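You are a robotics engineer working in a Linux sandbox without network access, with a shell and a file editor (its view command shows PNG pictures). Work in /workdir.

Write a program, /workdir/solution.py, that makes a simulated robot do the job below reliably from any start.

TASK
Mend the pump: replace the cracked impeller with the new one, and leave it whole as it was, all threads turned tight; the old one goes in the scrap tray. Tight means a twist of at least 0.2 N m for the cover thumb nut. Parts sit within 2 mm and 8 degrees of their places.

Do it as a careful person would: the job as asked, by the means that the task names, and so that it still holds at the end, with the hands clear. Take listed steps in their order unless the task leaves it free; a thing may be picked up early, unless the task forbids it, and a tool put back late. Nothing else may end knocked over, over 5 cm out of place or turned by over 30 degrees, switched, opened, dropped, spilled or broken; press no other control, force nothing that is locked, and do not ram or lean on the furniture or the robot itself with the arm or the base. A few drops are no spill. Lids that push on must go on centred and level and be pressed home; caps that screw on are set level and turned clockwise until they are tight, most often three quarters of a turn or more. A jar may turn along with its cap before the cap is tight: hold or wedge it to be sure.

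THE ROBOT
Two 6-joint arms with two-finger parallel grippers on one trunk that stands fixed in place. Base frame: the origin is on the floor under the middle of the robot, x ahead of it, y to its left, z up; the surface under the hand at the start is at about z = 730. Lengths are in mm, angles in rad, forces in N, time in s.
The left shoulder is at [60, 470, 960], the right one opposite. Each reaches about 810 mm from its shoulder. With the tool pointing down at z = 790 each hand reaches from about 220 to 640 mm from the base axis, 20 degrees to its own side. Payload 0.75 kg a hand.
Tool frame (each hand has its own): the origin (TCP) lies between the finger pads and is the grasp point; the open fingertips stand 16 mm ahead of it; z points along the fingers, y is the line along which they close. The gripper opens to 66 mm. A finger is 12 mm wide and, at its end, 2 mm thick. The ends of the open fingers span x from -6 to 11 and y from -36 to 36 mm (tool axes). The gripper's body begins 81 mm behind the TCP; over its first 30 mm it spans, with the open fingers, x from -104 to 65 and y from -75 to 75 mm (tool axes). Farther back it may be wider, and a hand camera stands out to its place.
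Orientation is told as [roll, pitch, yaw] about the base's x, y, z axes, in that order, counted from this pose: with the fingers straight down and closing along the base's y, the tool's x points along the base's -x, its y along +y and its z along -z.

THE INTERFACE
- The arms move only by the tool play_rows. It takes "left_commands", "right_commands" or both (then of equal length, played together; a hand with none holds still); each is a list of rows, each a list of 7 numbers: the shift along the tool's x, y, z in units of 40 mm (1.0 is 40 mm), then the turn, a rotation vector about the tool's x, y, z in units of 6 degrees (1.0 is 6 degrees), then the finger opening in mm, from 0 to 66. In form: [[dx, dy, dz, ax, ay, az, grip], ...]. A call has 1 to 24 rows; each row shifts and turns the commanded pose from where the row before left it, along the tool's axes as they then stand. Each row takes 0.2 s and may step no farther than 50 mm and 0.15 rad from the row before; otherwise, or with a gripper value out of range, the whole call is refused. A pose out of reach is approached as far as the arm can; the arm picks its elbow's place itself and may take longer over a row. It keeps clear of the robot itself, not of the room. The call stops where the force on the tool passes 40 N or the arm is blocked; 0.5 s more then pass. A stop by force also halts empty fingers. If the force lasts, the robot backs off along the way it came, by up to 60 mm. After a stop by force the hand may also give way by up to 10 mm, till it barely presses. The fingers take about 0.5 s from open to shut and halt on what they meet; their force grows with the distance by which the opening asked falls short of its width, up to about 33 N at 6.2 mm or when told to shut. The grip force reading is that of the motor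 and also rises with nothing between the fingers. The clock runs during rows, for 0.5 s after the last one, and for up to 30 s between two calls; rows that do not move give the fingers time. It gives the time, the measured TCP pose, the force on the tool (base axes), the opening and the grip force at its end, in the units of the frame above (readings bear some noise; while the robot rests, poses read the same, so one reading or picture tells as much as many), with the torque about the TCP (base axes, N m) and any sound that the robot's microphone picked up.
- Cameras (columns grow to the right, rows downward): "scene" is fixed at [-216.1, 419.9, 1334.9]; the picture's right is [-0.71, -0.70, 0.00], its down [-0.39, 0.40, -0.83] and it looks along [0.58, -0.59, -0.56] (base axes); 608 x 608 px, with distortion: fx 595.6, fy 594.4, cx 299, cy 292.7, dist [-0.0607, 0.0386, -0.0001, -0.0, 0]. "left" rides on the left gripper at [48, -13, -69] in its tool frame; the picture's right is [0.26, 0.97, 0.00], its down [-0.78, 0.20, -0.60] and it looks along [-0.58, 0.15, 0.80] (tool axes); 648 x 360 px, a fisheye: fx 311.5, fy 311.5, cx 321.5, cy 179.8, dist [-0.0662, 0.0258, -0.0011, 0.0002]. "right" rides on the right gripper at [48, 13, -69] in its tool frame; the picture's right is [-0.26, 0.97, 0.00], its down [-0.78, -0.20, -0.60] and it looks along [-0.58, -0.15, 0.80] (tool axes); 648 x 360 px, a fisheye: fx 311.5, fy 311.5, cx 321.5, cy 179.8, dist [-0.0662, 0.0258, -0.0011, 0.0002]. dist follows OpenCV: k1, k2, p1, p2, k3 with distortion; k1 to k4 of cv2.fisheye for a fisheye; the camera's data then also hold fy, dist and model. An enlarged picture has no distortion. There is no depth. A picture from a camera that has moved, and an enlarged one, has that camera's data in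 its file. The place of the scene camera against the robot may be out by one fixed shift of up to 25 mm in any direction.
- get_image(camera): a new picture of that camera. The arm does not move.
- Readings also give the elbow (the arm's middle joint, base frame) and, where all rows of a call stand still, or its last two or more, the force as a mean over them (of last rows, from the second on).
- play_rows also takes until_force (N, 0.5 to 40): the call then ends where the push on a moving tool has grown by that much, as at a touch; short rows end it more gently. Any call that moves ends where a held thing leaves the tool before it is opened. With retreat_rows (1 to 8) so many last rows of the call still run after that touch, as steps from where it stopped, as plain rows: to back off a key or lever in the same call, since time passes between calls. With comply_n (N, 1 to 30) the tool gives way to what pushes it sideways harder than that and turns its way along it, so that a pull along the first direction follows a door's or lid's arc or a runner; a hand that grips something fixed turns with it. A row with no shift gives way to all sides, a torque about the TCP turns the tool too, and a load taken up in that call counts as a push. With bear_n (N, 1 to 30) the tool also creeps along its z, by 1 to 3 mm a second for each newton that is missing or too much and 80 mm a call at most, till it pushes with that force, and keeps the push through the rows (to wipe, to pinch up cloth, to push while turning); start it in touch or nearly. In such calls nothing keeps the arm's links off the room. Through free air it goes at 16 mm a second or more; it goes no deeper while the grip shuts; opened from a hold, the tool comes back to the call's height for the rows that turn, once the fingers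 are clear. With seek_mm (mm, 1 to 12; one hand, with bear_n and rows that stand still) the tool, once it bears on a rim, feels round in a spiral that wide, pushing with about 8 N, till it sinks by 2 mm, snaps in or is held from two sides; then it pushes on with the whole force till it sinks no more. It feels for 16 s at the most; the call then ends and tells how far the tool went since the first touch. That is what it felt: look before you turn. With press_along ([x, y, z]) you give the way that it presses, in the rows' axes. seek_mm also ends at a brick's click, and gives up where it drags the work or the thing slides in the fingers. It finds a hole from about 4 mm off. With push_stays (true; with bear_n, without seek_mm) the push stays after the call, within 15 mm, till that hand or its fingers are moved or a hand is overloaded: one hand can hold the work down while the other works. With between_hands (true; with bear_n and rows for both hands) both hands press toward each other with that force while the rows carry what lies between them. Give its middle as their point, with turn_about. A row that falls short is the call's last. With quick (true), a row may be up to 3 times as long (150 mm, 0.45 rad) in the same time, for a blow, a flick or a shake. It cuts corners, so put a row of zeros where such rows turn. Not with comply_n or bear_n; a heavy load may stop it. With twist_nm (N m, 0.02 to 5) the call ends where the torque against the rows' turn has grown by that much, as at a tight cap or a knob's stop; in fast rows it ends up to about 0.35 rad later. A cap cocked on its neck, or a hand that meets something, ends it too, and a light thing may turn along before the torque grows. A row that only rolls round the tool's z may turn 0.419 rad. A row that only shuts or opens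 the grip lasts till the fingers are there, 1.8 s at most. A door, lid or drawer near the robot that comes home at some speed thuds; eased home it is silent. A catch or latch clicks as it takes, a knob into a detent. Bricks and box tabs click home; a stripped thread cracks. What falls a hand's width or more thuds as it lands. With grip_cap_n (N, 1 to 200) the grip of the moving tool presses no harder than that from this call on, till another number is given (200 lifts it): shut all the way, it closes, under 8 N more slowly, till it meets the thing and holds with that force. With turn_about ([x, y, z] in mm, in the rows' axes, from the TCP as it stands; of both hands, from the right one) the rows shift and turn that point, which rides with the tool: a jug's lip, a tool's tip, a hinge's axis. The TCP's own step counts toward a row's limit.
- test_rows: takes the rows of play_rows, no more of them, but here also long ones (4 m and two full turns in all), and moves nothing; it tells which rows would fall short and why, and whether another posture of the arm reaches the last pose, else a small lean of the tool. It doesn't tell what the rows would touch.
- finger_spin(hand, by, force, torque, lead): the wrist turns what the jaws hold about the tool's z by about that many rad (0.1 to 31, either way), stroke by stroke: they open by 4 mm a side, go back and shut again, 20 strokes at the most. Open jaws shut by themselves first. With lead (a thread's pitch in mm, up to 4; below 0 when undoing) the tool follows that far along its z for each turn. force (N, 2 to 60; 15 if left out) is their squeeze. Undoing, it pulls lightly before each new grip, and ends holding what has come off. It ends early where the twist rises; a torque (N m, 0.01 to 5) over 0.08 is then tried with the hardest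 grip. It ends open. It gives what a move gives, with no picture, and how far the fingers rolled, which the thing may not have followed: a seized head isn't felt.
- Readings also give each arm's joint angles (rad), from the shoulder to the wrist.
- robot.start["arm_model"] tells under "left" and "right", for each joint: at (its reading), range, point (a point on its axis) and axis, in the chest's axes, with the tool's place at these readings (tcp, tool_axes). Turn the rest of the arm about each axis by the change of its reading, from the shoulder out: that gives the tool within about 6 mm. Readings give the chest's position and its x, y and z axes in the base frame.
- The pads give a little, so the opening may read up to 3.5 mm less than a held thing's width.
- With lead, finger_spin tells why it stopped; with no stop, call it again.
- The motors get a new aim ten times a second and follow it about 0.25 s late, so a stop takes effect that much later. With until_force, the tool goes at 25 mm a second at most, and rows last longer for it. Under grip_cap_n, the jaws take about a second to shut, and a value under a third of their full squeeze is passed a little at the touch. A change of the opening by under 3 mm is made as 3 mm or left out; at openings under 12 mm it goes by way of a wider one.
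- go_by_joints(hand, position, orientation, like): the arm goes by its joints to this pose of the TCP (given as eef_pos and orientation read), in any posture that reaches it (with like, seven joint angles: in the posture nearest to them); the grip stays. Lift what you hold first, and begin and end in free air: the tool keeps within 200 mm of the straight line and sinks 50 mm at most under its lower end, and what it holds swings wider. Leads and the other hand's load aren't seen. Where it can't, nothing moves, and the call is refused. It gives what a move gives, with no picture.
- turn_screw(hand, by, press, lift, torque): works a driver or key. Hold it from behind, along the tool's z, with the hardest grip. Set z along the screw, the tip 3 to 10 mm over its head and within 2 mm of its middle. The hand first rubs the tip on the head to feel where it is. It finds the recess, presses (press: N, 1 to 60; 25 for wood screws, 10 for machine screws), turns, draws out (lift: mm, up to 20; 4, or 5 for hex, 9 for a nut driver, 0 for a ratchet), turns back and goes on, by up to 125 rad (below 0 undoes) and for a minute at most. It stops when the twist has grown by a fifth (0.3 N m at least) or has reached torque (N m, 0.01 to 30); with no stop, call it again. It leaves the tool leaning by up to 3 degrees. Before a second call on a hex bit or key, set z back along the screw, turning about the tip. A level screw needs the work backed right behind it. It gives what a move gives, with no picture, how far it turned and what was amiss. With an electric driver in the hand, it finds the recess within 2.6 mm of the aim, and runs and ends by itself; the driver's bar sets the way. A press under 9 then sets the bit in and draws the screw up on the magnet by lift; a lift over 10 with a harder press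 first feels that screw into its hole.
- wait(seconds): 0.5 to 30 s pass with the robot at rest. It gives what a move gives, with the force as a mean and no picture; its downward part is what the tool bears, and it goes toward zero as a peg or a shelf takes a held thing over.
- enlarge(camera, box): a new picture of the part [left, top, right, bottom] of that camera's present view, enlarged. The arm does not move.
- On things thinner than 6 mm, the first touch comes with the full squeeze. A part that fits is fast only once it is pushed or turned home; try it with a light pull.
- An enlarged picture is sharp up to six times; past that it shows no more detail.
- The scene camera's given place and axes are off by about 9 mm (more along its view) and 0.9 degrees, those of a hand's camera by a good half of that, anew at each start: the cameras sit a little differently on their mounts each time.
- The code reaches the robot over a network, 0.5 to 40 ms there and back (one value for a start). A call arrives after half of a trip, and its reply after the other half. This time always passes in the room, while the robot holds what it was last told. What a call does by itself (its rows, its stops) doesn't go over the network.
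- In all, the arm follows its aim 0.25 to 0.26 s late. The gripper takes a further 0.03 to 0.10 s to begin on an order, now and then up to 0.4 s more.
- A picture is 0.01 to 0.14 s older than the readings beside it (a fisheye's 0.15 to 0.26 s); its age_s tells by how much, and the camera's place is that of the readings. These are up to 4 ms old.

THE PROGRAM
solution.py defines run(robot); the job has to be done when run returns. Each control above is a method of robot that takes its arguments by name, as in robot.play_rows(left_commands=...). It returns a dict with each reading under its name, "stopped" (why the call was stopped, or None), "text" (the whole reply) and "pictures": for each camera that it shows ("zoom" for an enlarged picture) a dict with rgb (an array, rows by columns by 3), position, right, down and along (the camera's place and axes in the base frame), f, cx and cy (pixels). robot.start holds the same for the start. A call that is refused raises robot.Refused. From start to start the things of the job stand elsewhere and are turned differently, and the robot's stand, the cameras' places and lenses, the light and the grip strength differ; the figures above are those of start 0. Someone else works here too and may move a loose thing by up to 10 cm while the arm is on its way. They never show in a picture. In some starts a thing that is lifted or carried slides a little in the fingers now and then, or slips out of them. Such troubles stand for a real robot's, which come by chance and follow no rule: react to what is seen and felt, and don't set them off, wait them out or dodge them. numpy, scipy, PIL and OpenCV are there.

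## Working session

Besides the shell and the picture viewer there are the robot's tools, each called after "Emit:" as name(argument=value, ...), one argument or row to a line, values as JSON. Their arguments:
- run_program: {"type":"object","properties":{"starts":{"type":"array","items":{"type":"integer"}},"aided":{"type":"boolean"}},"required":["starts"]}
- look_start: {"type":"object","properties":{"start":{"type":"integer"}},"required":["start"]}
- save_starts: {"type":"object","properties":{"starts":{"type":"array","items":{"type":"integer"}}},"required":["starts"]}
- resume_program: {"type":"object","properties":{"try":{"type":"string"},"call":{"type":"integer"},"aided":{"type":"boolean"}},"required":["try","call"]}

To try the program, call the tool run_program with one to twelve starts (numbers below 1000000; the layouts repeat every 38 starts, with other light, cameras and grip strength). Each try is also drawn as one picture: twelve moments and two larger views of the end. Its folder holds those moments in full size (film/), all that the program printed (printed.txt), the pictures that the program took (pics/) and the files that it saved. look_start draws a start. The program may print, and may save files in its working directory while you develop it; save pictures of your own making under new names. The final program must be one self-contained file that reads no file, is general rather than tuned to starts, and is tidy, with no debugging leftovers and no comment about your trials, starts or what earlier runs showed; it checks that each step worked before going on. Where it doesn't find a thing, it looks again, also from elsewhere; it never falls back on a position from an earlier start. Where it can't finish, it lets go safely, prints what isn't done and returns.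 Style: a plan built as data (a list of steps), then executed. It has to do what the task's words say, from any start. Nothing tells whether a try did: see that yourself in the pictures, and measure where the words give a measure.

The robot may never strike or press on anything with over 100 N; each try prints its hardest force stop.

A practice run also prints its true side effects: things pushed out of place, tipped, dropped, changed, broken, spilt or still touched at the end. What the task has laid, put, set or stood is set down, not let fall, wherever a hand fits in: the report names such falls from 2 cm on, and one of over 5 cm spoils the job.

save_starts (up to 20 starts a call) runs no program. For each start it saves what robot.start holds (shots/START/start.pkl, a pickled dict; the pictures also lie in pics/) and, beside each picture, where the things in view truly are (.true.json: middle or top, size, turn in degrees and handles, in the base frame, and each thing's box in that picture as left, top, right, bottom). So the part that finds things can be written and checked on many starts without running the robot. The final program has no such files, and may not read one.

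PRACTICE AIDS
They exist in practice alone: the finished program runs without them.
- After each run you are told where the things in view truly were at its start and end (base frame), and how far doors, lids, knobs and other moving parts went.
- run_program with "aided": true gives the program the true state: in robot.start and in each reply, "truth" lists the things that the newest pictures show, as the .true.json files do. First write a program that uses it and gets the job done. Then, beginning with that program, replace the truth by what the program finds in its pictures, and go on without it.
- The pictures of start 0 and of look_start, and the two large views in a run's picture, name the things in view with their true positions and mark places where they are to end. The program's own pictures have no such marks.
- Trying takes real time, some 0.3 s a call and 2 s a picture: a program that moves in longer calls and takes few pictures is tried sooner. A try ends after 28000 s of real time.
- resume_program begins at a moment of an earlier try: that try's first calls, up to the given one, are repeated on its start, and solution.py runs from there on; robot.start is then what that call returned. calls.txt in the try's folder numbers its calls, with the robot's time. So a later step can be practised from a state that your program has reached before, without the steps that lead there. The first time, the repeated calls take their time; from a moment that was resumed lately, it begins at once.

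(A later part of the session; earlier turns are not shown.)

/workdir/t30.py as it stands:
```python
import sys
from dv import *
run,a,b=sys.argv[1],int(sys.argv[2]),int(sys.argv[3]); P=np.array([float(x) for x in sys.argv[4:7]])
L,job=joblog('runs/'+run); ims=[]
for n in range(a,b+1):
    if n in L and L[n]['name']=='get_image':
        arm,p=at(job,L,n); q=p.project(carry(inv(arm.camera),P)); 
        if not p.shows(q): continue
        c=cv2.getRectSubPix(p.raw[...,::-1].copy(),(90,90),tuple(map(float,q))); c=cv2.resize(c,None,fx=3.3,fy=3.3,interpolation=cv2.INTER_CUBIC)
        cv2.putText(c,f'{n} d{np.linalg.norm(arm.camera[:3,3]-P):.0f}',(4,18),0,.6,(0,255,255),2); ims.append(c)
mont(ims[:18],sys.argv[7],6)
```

```bash
cd /workdir && cp solution.py final_v4.py && grep -H TROUBLE runs/02[1-7]*/dev.txt | cut -c1-200 | awk -F: '{c[$1]++; if (c[$1]<=3) print}'; cat runs/025_start1/printed.txt | head; cat t14.py t20.py
```

```text
runs/022_start1/dev.txt:[191 338s] TROUBLE put the cracked impeller in the scrap tray the scrap tray is not where it was
runs/022_start1/dev.txt:[202 352s] TROUBLE put the cracked impeller in the scrap tray the scrap tray is not where it was
runs/022_start1/dev.txt:[210 362s] TROUBLE put the cracked impeller in the scrap tray the scrap tray is not where it was
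runs/022_start7/dev.txt:[205 361s] TROUBLE put the cracked impeller in the scrap tray the cracked impeller is no longer in the fingers
runs/022_start7/dev.txt:[244 437s] TROUBLE put the cracked impeller in the scrap tray the cracked impeller can't be found
runs/022_start7/dev.txt:[283 520s] TROUBLE put the cracked impeller in the scrap tray the cracked impeller can't be found
runs/023_start0/dev.txt:[259 476s] TROUBLE a pose is out of reach
runs/025_start1/dev.txt:[129 256s] TROUBLE unscrew the right thumb nut stopped in row 7 (right hand): the held thing left the tool; the commanded pose is now the measured one
runs/025_start1/dev.txt:[156 300s] TROUBLE lay the right thumb nut aside the right thumb nut is not where it was
runs/025_start1/dev.txt:[169 318s] TROUBLE lay the right thumb nut aside the right thumb nut is not where it was
runs/025_start7/dev.txt:[221 378s] TROUBLE put the cracked impeller in the scrap tray the cracked impeller is not where it was
runs/025_start7/dev.txt:[241 413s] TROUBLE put the cracked impeller in the scrap tray the fingers didn't close on the cracked impeller
runs/025_start7/dev.txt:[255 431s] TROUBLE put the cracked impeller in the scrap tray the fingers didn't close on the cracked impeller
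runs/025_start8/dev.txt:[34 73s] TROUBLE unscrew the left thumb nut the pump didn't show as expected
runs/025_start8/dev.txt:[48 97s] TROUBLE unscrew the left thumb nut the pump didn't show as expected
runs/025_start8/dev.txt:[62 122s] TROUBLE unscrew the left thumb nut the pump didn't show as expected
runs/026_start17/dev.txt:[639 1035s] TROUBLE screw the left thumb nut tight stopped in row 3 (right hand): the held thing left the tool; the commanded pose is now the measured one
runs/026_start17/dev.txt:[652 1052s] TROUBLE screw the left thumb nut tight the pump didn't show as expected
runs/026_start17/dev.txt:[663 1069s] TROUBLE screw the left thumb nut tight the pump didn't show as expected
runs/026_start4/dev.txt:[160 298s] TROUBLE lay the cover aside something is in the way of the cover
runs/026_start4/dev.txt:[169 314s] TROUBLE lay the cover aside stopped in row 8 (right hand): the force on the tool passed its limit at 40 N (the readings are from after the stop); the commanded pose 
runs/026_start6/dev.txt:[134 259s] TROUBLE unscrew the right thumb nut stopped in row 13 (left hand): the held thing left the tool; the commanded pose is now the measured one
runs/026_start6/dev.txt:[340 550s] TROUBLE set the left thumb nut on its stud the left thumb nut is not where it was
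runs/026_start6/dev.txt:[535 825s] TROUBLE screw the right thumb nut tight stopped in row 1 (left hand): the held thing left the tool; the commanded pose is now the measured one
runs/027_start50/dev.txt:[229 388s] TROUBLE fit the cover the cover is not where it was
runs/027_start55/dev.txt:[221 380s] TROUBLE lay the left thumb nut aside the left thumb nut is not where it was
runs/027_start55/dev.txt:[370 608s] TROUBLE put the cracked impeller in the scrap tray the cracked impeller is not where it was
runs/027_start55/dev.txt:[386 639s] TROUBLE put the cracked impeller in the scrap tray the cracked impeller is not where it was
runs/027_start58/dev.txt:[231 439s] TROUBLE unscrew the right thumb nut stopped in row 13 (left hand): the force on the tool passed its limit at 40 N (the readings are from after the stop); the comman
runs/027_start58/dev.txt:[255 475s] TROUBLE lay the right thumb nut aside stopped in row 11 (left hand): the held thing left the tool; the commanded pose is now the measured one
runs/027_start58/dev.txt:[294 543s] TROUBLE lay the right thumb nut aside the right thumb nut can't be found
runs/027_start63/dev.txt:[211 366s] TROUBLE fit the new impeller the new impeller is not where it was
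Trying to unscrew the right thumb nut: stopped in row 7 (right hand): the held thing left the tool; the commanded pose is now the measured one.
Trying to lay the right thumb nut aside: the right thumb nut is not where it was.
Trying to lay the right thumb nut aside: the right thumb nut is not where it was.
Trying to lay the right thumb nut aside: the right thumb nut is not where it was.
Trying to lay the right thumb nut aside: the right thumb nut is not where it was.
Trying to lay the right thumb nut aside: the right thumb nut is not where it was.
Not done: lay the right thumb nut aside; lay the cover aside; put the cracked impeller in the scrap tray; fit the new impeller; fit the cover; set the left thumb nut on its stud; screw the left thumb nut tight; set the right thumb nut on its stud; screw the right thumb nut tight; move the hands clear.
from dv import *
def truth(s):
    tr={}
    for f in glob.glob(f'shots/{s}/**/*.true.json',recursive=True):
        J=json.load(open(f)); J=J if isinstance(J,list) else J.get('things',J)
        for t in J: tr[t['name']]=t
    return tr
if __name__=='__main__':
  for s in range(38):
    tr=truth(s); P=np.array(tr['pump cover']['centre'])
    o=[]
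    for n,t in tr.items():
        if 'leaflet' in n and 'pump' in n or n in('new impeller','scrap tray'): o.append(f"{n[:8]} {(np.array(t['centre'])-P*[1,1,0]).astype(int).tolist()} y{t['yaw']:.0f}"+(f" {t['size']}" if s==0 else ''))
    print(s,P[:2].astype(int),tr['pump cover']['yaw'],' | '.join(sorted(o)))
  print(list(tr))
  st=pickle.load(open('shots/0/start.pkl','rb')); print(st['arm_model']['left']['range'],st['arm_model']['right']['range'])
import sys
from dv import *
L={e['n']:e for e in loadlog('runs/'+sys.argv[1])}
for n in range(int(sys.argv[2]),int(sys.argv[3])+1):
    e=L[n]; r=e['r']; kw={k:(len(v) if isinstance(v,list) else v) for k,v in e['kw'].items()}
    h='left' if 'left_commands' in e['kw'] or e['kw'].get('camera')=='left' else 'right'
    h=sys.argv[4] if len(sys.argv)>4 else h
    if 'time_s' not in r: print(n,e['name'],kw); continue
    print(n,e['name'],kw,r.get('time_s'),r[h+'_eef_pos'],r[h+'_ft_force'],'open',r[h+'_opening'],'ff',r[h+'_finger_force'],r['stopped'],[k for k in r if 'sound' in k and r[k]], r.get('sound'))
    if '-t' in sys.argv: print(r['text'])
```

```bash
cd /workdir && sed -n 1,200p runs/025_start1/dev.txt | cut -c1-190 | sed -n 38,75p; sed -n 115,140p runs/025_start1/calls.txt | cut -c1-150
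```

```text
[21 56s] l pump OK 0.63/442 arm [-0.6 -0.1  0.7  0.1 -0.1  0.1]  
[24 58s] l pump OK 0.76/452 arm [-0.4  0.3 -0.   0.1  0.2 -0. ]  
[26 62s]    settled 1 [0.04 0.05 0.99] [ 0.13  0.07 -0.09]
[27 63s] grip left thumb nut F=[-1.7, 1.2, 0.3] M=[0.09, -0.18, 0.05] open=24.8 ff=33.6 lag=[  0. -12.   5.  -1.  -4.  -1.]
[28 66s] stroke 0.0 -0.04 T(450,49,823 y-41 t0) F=[-3.2, 3.2, -0.1] M=[0.07, -0.27, -0.04] open=24.8 ff=33.2 lag=[  1. -15.  14.   0. -12.  13.]
[30 70s]    settled 0 [-0.81 -0.37 -1.93] [-0.2   0.16  0.03]
[31 72s] grip left thumb nut F=[-1.9, 3.5, -1.0] M=[-0.26, -0.09, -0.03] open=24.1 ff=32.6 lag=[  1. -15.  11.  -5.  -6.   5.]
[32 75s] stroke 0.89 -0.0 T(450,49,824 y-81 t0) F=[3.1, -4.1, 0.9] M=[0.26, 0.22, -0.01] open=24.1 ff=32.7 lag=[ -0. -14.  12.  -2.  -9.  13.]
[36 82s]    settled 2 [0.26 0.64 1.19] [ 0.05 -0.09  0.49]
[37 83s] grip left thumb nut F=[-0.4, 1.5, -0.4] M=[0.15, -0.13, -0.03] open=24.7 ff=33.1 lag=[  2. -13.  10.  -1.  -8.   2.]
[38 86s] stroke 1.78 -0.07 T(450,49,825 y-121 t0) F=[3.1, -2.5, 3.0] M=[0.16, -0.06, -0.07] open=24.7 ff=33.2 lag=[  1. -12.  12.   1. -10.  15.]
[40 90s]    settled 0 [-0.9  -0.28  0.55] [-0.16  0.13  0.72]
[41 92s] grip left thumb nut F=[-1.0, 2.0, 0.4] M=[-0.07, -0.07, 0.03] open=24.8 ff=32.7 lag=[  0. -14.  12.  -4.  -7.   4.]
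[42 95s] stroke 2.67 -0.05 T(450,49,826 y-161 t0) F=[2.7, -2.9, 0.6] M=[0.2, 0.14, -0.06] open=24.8 ff=33.1 lag=[ -0. -12.  11.  -3.  -9.   7.]
[44 100s]    settled 0 [-0.38 -0.81  0.35] [-0.36 -0.02  0.48]
[45 101s] grip left thumb nut F=[-0.7, 1.3, -0.1] M=[0.05, -0.1, -0.04] open=24.3 ff=32.9 lag=[ -0. -14.  12.  -3.  -8.   5.]
[46 104s] stroke 3.57 -0.04 T(450,49,826 y159 t0) F=[0.0, 0.7, 0.5] M=[0.19, 0.08, -0.04] open=24.1 ff=33.0 lag=[ -0. -16.  18.  -3. -14.   4.]
[48 109s]    settled 0 [-0.69 -0.61 -1.36] [-0.49 -0.02  0.3 ]
[49 110s] grip left thumb nut F=[-3.4, 2.9, 0.3] M=[-0.11, -0.1, -0.04] open=24.7 ff=32.6 lag=[  0. -14.  13.  -5.  -9.   7.]
[50 113s] stroke 4.46 0.01 T(450,49,827 y119 t0) F=[-10.4, 11.0, -0.5] M=[-0.14, -0.18, 0.01] open=24.7 ff=33.2 lag=[ -0. -15.  16.  -4. -12.  12.]
[52 118s]    settled 0 [-0.47 -0.4  -1.96] [-0.54 -0.13  0.58]
[53 119s] grip left thumb nut F=[-3.6, 3.2, 1.0] M=[-0.11, -0.18, -0.05] open=24.8 ff=32.9 lag=[  1. -13.  10.  -5.  -6.   4.]
[54 122s] stroke 5.35 -0.01 T(450,49,829 y79 t0) F=[-9.2, 10.9, 0.3] M=[-0.09, -0.19, -0.01] open=24.8 ff=32.7 lag=[  1. -12.  15.  -3. -12.  10.]
[59 130s]    settled 3 [ 0.7  -0.09 -0.28] [-0.37 -0.46  0.29]
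[60 131s] grip left thumb nut F=[4.2, -4.7, 0.3] M=[0.18, 0.08, -0.01] open=24.3 ff=32.7 lag=[  1. -11.  10.  -2.  -7.  -2.]
[61 134s] stroke 6.24 0.01 T(450,49,829 y39 t0) F=[-2.0, 1.4, 0.4] M=[-0.01, -0.08, 0.01] open=24.3 ff=32.9 lag=[  2. -10.  11.  -2.  -8.   9.]
[62 136s] pull 7.79 T(450,49,837 y39 t1) F=[-0.3, 1.4, -5.0] M=[-0.19, -0.1, -0.04] open=24.1 ff=32.9 lag=[  1. -46.  13.  -0. -10.   0.]
[66 140s] l hold left thumb nut 0.71/156 waist [ 1.   0.2 11.3] change [-0.1  0.1  0.2] (445.7,33.1,845.3 y-0.2 t0.7) T(448,50,852 y39 t1) open 24.1
[66 140s] l pump OK 0.59/210 arm [ 0.5  0.2 -0.   0.3  0.   0. ]  
[66 140s] DONE unscrew the left thumb nut cpu 28.64
[66 140s] choose left thumb nut 1.85 ('left', array([307.45,  22.87, 730.  ]))
[71 150s] l hold left thumb nut 0.79/156 waist [ 1.2 -0.1 10.8] change [-0.2 -0.  -0.1] (306.0,24.4,756.0 y180.0 t0.6) T(308,40,762 y-141 t1) open 24.1
[71 150s] l pump OK 0.63/128 arm [-0.1 -1.3  1.2  0.2  0.3  0.3]  
[73 154s] down left thumb nut -0.2 F=[-6.4, 10.7, 7.2] M=[0.09, 0.01, -0.02] open=24.1 ff=32.6 lag=[-4. 18. -2.  4. -9. -5.]
[77 158s] l pump OK 0.74/128 arm [ 0.2 -0.3  0.1  0.   0.   0. ]  
[77 158s] l resight left thumb nut OK 0.76/157 arm [ 0.  -0.  -0.1  0.   0.   0. ] (306.6,22.4,730.0 y179.7 t0.0) T(310,39,737 y-141 t0)
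[77 158s] DONE lay the left thumb nut aside cpu 29.87
[82 168s] r pump OK 0.68/294 arm [-0.3 -0.2  0.  -0.1 -0.1 -0. ]  
115 227.6 s play_rows
116 228.7 s play_rows
117 232.1 s play_rows
118 233.2 s play_rows
119 236.5 s play_rows
120 237.7 s play_rows
121 238.8 s play_rows
122 239.9 s play_rows
123 243.2 s play_rows
124 244.3 s play_rows
125 247.6 s play_rows
126 248.8 s play_rows
127 252.1 s play_rows
128 254.0 s play_rows
129 256.2 s play_rows
130 258.2 s wait
131 260.2 s wait
132 261.4 s play_rows
133 262.5 s play_rows
134 263.8 s play_rows
135 268.7 s play_rows
136 269.7 s wait
137 269.7 s get_image
138 273.5 s play_rows
139 274.5 s wait
140 274.5 s get_image
```

```bash
cd /workdir && python t20.py 025_start1 126 131 right; grep -n "" runs/025_start1/dev.txt | sed -n '/^[0-9]*:\[12[0-9] /p;/^[0-9]*:\[13[0-9] /p' | cut -c1-190; echo; sed -n '/^\[12[6-9] /p;/^\[13[0-9] /p;/^\[14[0-9] /p' runs/026_start6/dev.txt | cut -c1-190; echo;  sed -n '/^\[19[6-9] /p;/^\[20[0-9] /p;/^\[21[0-9] /p' runs/022_start7/dev.txt | cut -c1-190
```

```text
126 play_rows {'right_commands': 2, 'grip_cap_n': 200.0} 248.8 [450.0, -67.8, 843.1] [0.6, -0.1, -0.6] open 24.5 ff 32.9 None [] None
127 play_rows {'right_commands': 14} 252.1 [449.6, -67.1, 843.4] [1.9, 2.3, -0.2] open 24.3 ff 32.7 None [] None
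128 play_rows {'right_commands': 7} 254.0 [448.2, -68.8, 850.4] [-2.9, -2.1, -4.4] open 24.3 ff 32.6 None [] None
129 play_rows {'right_commands': 7} 256.2 [447.3, -70.2, 865.2] [-6.1, -6.2, -1.2] open 0.0 ff 25.8 stopped in row 7 (right hand): the held thing left the tool; the commanded pose is now the measured one [] None
130 wait {'seconds': 1.5} 258.2 [447.5, -70.2, 865.4] [-5.8, -4.9, -1.4] open 0.0 ff 25.7 None [] None
131 wait {'seconds': 1.5} 260.2 [447.6, -70.2, 865.6] [-4.9, -4.4, -1.0] open 0.0 ff 25.5 None [] None
95:[121 239s]    settled 2 [-0.15 -0.78 -0.79] [ 0.54 -0.25  0.35]
96:[122 240s] grip right thumb nut F=[3.3, 2.5, 0.8] M=[-0.03, 0.0, 0.02] open=24.8 ff=33.0 lag=[  2. -11.  11.  -0.  -1.   3.]
97:[123 243s] stroke 5.35 -0.03 T(450,-59,828 y82 t0) F=[1.7, 1.7, 1.2] M=[0.0, -0.02, -0.03] open=24.8 ff=32.6 lag=[  2. -11.  15.   2.  -7. -12.]
98:[125 248s]    settled 0 [ 1.21  0.91 -1.19] [ 1.05 -0.55  0.91]
99:[126 249s] grip right thumb nut F=[0.6, -0.1, -0.6] M=[0.06, -0.13, 0.01] open=24.5 ff=32.9 lag=[  2. -11.  12.  -1.  -2.  -3.]
100:[127 252s] stroke 6.24 0.01 T(450,-59,828 y42 t1) F=[1.9, 2.3, -0.2] M=[0.09, -0.18, 0.0] open=24.3 ff=32.7 lag=[  1. -12.  14.  -2.  -3. -12.]
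101:[128 254s] pull 6.88 T(448,-61,835 y42 t2) F=[-2.9, -2.1, -4.4] M=[0.16, -0.16, -0.03] open=24.3 ff=32.6 lag=[  1. -42.  11.  -0.  -8.  -2.]
102:[129 256s] STOP stopped in row 7 (right hand): the held thing left the tool; the commanded pose is now the measured one
103:[129 256s] TROUBLE unscrew the right thumb nut stopped in row 7 (right hand): the held thing left the tool; the commanded pose is now the measured one
104:[133 262s] DONE unscrew the right thumb nut cpu 30.72
105:[137 270s] r pump OK 0.93/415 arm [-0.   0.  -0.5  0.2 -0.2  0. ]  
106:[137 270s] r spot right thumb nut [306.  22.] OK 0.90/60 arm [ 0. -0. -0. -0. -0. -0.] (306.5,21.9,730.0 y-0.2 t0.0) T(388,-179,737 y133 t180)
107:[137 270s] r spot right thumb nut [442. -92.] no 0.13/102 arm [-0.  0. -0.  0.  0. -0.] (441.9,-91.3,730.0 y-0.2 t0.0) T(388,-179,737 y133 t180)
108:[137 270s] r spot right thumb nut [392. -56.] no 0.13/100 arm [-0. -0.  0.  0. -0. -0.] (379.0,-53.3,730.0 y-0.4 t0.0) T(388,-179,737 y133 t180)
109:[137 270s] r spot right thumb nut [382.  -6.] no 0.20/41 arm [-0.  0.  0.  0.  0. -0.] (383.0,-3.8,730.0 y-0.0 t0.0) T(388,-179,737 y133 t180)

[126 244s] stroke 6.24 -0.01 T(450,41,828 y42 t0) F=[-4.9, 5.4, -0.6] M=[-0.13, -0.08, 0.0] open=24.5 ff=33.5 lag=[  0. -15.  12.  10. -11.   9.]
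[127 246s] pull 5.01 T(450,41,833 y43 t1) F=[-0.1, 0.8, -5.4] M=[-0.17, -0.17, -0.01] open=24.5 ff=32.8 lag=[ -0. -44.   4.  13.  -2.  -3.]
[132 254s]    settled 2 [ 0.75 -0.59  1.64] [0.16 0.27 0.29]
[133 256s] grip right thumb nut F=[9.0, -9.0, 4.7] M=[0.08, 0.13, -0.01] open=24.5 ff=33.2 lag=[  0. -15.  11.   5.  -9.   1.]
[134 259s] STOP stopped in row 13 (left hand): the held thing left the tool; the commanded pose is now the measured one
[134 259s] TROUBLE unscrew the right thumb nut stopped in row 13 (left hand): the held thing left the tool; the commanded pose is now the measured one
[143 276s] l pump OK 0.79/407 arm [-0.3  0.  -0.   0.  -0.1 -0. ]  
[146 279s] l pump OK 0.89/399 arm [ 0.2  0.1  0.  -0.1 -0.  -0. ]  

[197 351s] r pump OK 0.83/687 arm [-0.2  0.1  0.1  0.   0.1  0. ]  
[200 355s]    settled 2 [ 0.79 -0.45  0.85] [-0.27 -0.04  0.  ]
[201 356s] grip cracked impeller F=[4.0, 2.6, 1.3] M=[-0.03, 0.09, 0.0] open=16.1 ff=33.1 lag=[  0. -13.   6.   2.  -6.   2.]
[205 361s] TROUBLE put the cracked impeller in the scrap tray the cracked impeller is no longer in the fingers
[211 366s] r pump OK 0.93/662 arm [-0.3 -0.2 -0.3 -0.   0.4 -0. ]  
[211 366s] r spot cracked impeller [512. -98.] no 0.40/35 arm [ 0.  0. -0.  0. -0. -0.] (504.1,-96.9,730.0 y-12.1 t0.0) T(449,-108,826 y-8 t9)
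[211 366s] r spot cracked impeller [316.  94.] no 0.03/49 arm [ 0. -0.  0. -0. -0. -0.] (329.0,97.6,730.0 y15.1 t0.0) T(449,-108,826 y-8 t9)
[211 366s] r spot cracked impeller [478. -86.] no 0.00/0 arm [0. 0. 0. 0. 0. 0.] (478.0,-86.0,730.0 y0.0 t0.0) T(449,-108,826 y-8 t9)
[211 366s] r spot cracked impeller [ 484. -128.] no 0.17/16 arm [ 0.  0. -0.  0. -0.  0.] (481.6,-125.8,730.0 y-0.3 t0.0) T(449,-108,826 y-8 t9)
[214 373s] r pump OK 0.89/631 arm [-0.6  0.1 -0.1 -0.2  0.2 -0.1]  
[214 373s] r spot cracked impeller [ 374. -224.] no 0.22/77 arm [ 0.  0.  0.  0. -0.  0.] (380.7,-225.6,730.0 y-11.4 t0.0) T(449,-108,826 y-8 t9)
[214 373s] r spot cracked impeller [ 426. -234.] no 0.27/74 arm [-0. -0.  0. -0.  0. -0.] (425.5,-236.3,730.0 y7.3 t0.0) T(449,-108,826 y-8 t9)
[214 373s] r spot cracked impeller [ 504. -102.] no 0.30/22 arm [ 0. -0. -0. -0. -0. -0.] (495.8,-104.8,730.0 y23.8 t0.0) T(449,-108,826 y-8 t9)
[214 373s] r spot cracked impeller [ 382. -204.] no 0.22/81 arm [-0. -0.  0. -0. -0.  0.] (382.2,-223.1,730.0 y-15.8 t0.0) T(449,-108,826 y-8 t9)
[217 381s] r pump OK 0.89/632 arm [-0.1  0.3  0.2  0.1  0.4 -0.1]  
[217 381s] r spot cracked impeller [ 372. -102.] no 0.20/71 arm [ 0. -0. -0.  0. -0. -0.] (376.0,-96.0,730.0 y22.7 t0.0) T(449,-108,826 y-8 t9)
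[217 381s] r spot cracked impeller [258. -32.] no 0.02/71 arm [-0.  0.  0.  0.  0. -0.] (252.4,-30.3,730.0 y-21.8 t0.0) T(449,-108,826 y-8 t9)
[217 381s] r spot cracked impeller [ 316. -164.] no 0.50/153 arm [ 0. -0. -0. -0.  0. -0.] (309.6,-165.8,730.0 y-0.6 t0.0) T(449,-108,826 y-8 t9)
[217 381s] r spot cracked impeller [478. 262.] no 0.22/92 arm [-0. -0. -0. -0.  0.  0.] (475.9,266.2,730.0 y33.1 t0.0) T(449,-108,826 y-8 t9)
```

```bash
cd /workdir && grep -n "reaches(\|\.waist\|\.marks\|\.bulk\|\.roll(\|yaw_of(" src/*.py devtools.py sim.py | cut -c1-170; python t30.py 027_start58 261 294 514 183 743 v/a.png; python t30.py 025_start1 137 209 386 -183 737 v/b.png
```

```text
src/a_geom.py:62:def yaw_of(pose):
src/b_shapes.py:30:        a2, b2 = np.roll(a, -1, 0), np.roll(b, -1, 0)
src/b_shapes.py:37:                    np.vstack([-lid, lid, np.roll(sides, 1, 0)]))
src/d_models.py:106:        return frame(self.pad) @ inv(pointing_down(UP * (self.waist + 7 * np.sin(lean)), yaw, lean))
src/e_arm.py:74:            near = np.array([hand * self.azimuth(wrist_of(goal)), 0.5, 1.2, 0, 1.4, -hand * self.roll(goal)])
src/e_arm.py:110:    def reaches(self, tool):
src/e_arm.py:111:        return (self.stretch(tool) <= FULL_STRETCH) & (np.abs(self.roll(tool)) <= FULL_ROLL + 0.01)
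src/f_scene.py:129:        for place in likely_places(picture, arm.camera, thing.marks, np.r_[middle[:2], BENCH], half):
src/f_scene.py:130:            poses = [upright(place, yaw_of(thing.pose) + wrap(yaw, thing.period or 1))
src/f_scene.py:146:        return any(gap(pose[None, :3, 3], other.pose, other.bulk) < 3 for other in others)
src/f_scene.py:225:        yaw = wrap(yaw_of(self.pump.pose), np.pi)
src/g_job.py:22:        high[:, 2, 3] = np.maximum(tools[:, 2, 3], TRAVEL_Z + thing.waist + 11)
src/g_job.py:23:        stretch, roll = np.maximum(arm.stretch(tools), arm.stretch(high)), np.abs(arm.roll(tools))
src/g_job.py:36:        bodies = [(other.pose, other.bulk) for other in self.things
src/g_job.py:72:        centre = carry(self.seat_of(nut), UP * nut.waist)
src/g_job.py:110:        arm.held, arm.hold = thing, frame((0, -carry(hold, UP * thing.waist)[1], 0)) @ hold
src/g_job.py:166:        thing.pose = upright((*thing.pose[:2, 3], target[2, 3]), yaw_of(thing.pose))
src/g_job.py:181:            if not (thing.lost or self.holder(thing)) and gap(thing.pose[None, :3, 3], tray.pose, tray.bulk) < -5:
devtools.py:59:def pose_text(P): return f"({P[0,3]:.1f},{P[1,3]:.1f},{P[2,3]:.1f} y{np.degrees(yaw_of(P)):.1f} t{np.degrees(tilt_of(P)):.1f})"
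devtools.py:66:    H=arm.mount@fit.pose; w=carry(H,UP*arm.held.waist)
sim.py:20:        near=min([t for t in s.job.things if t.width and not(t in(s.job.old,s.job.new) and t.seated and s.job.cover.seated)],key=lambda t:np.linalg.norm(carry(t
```

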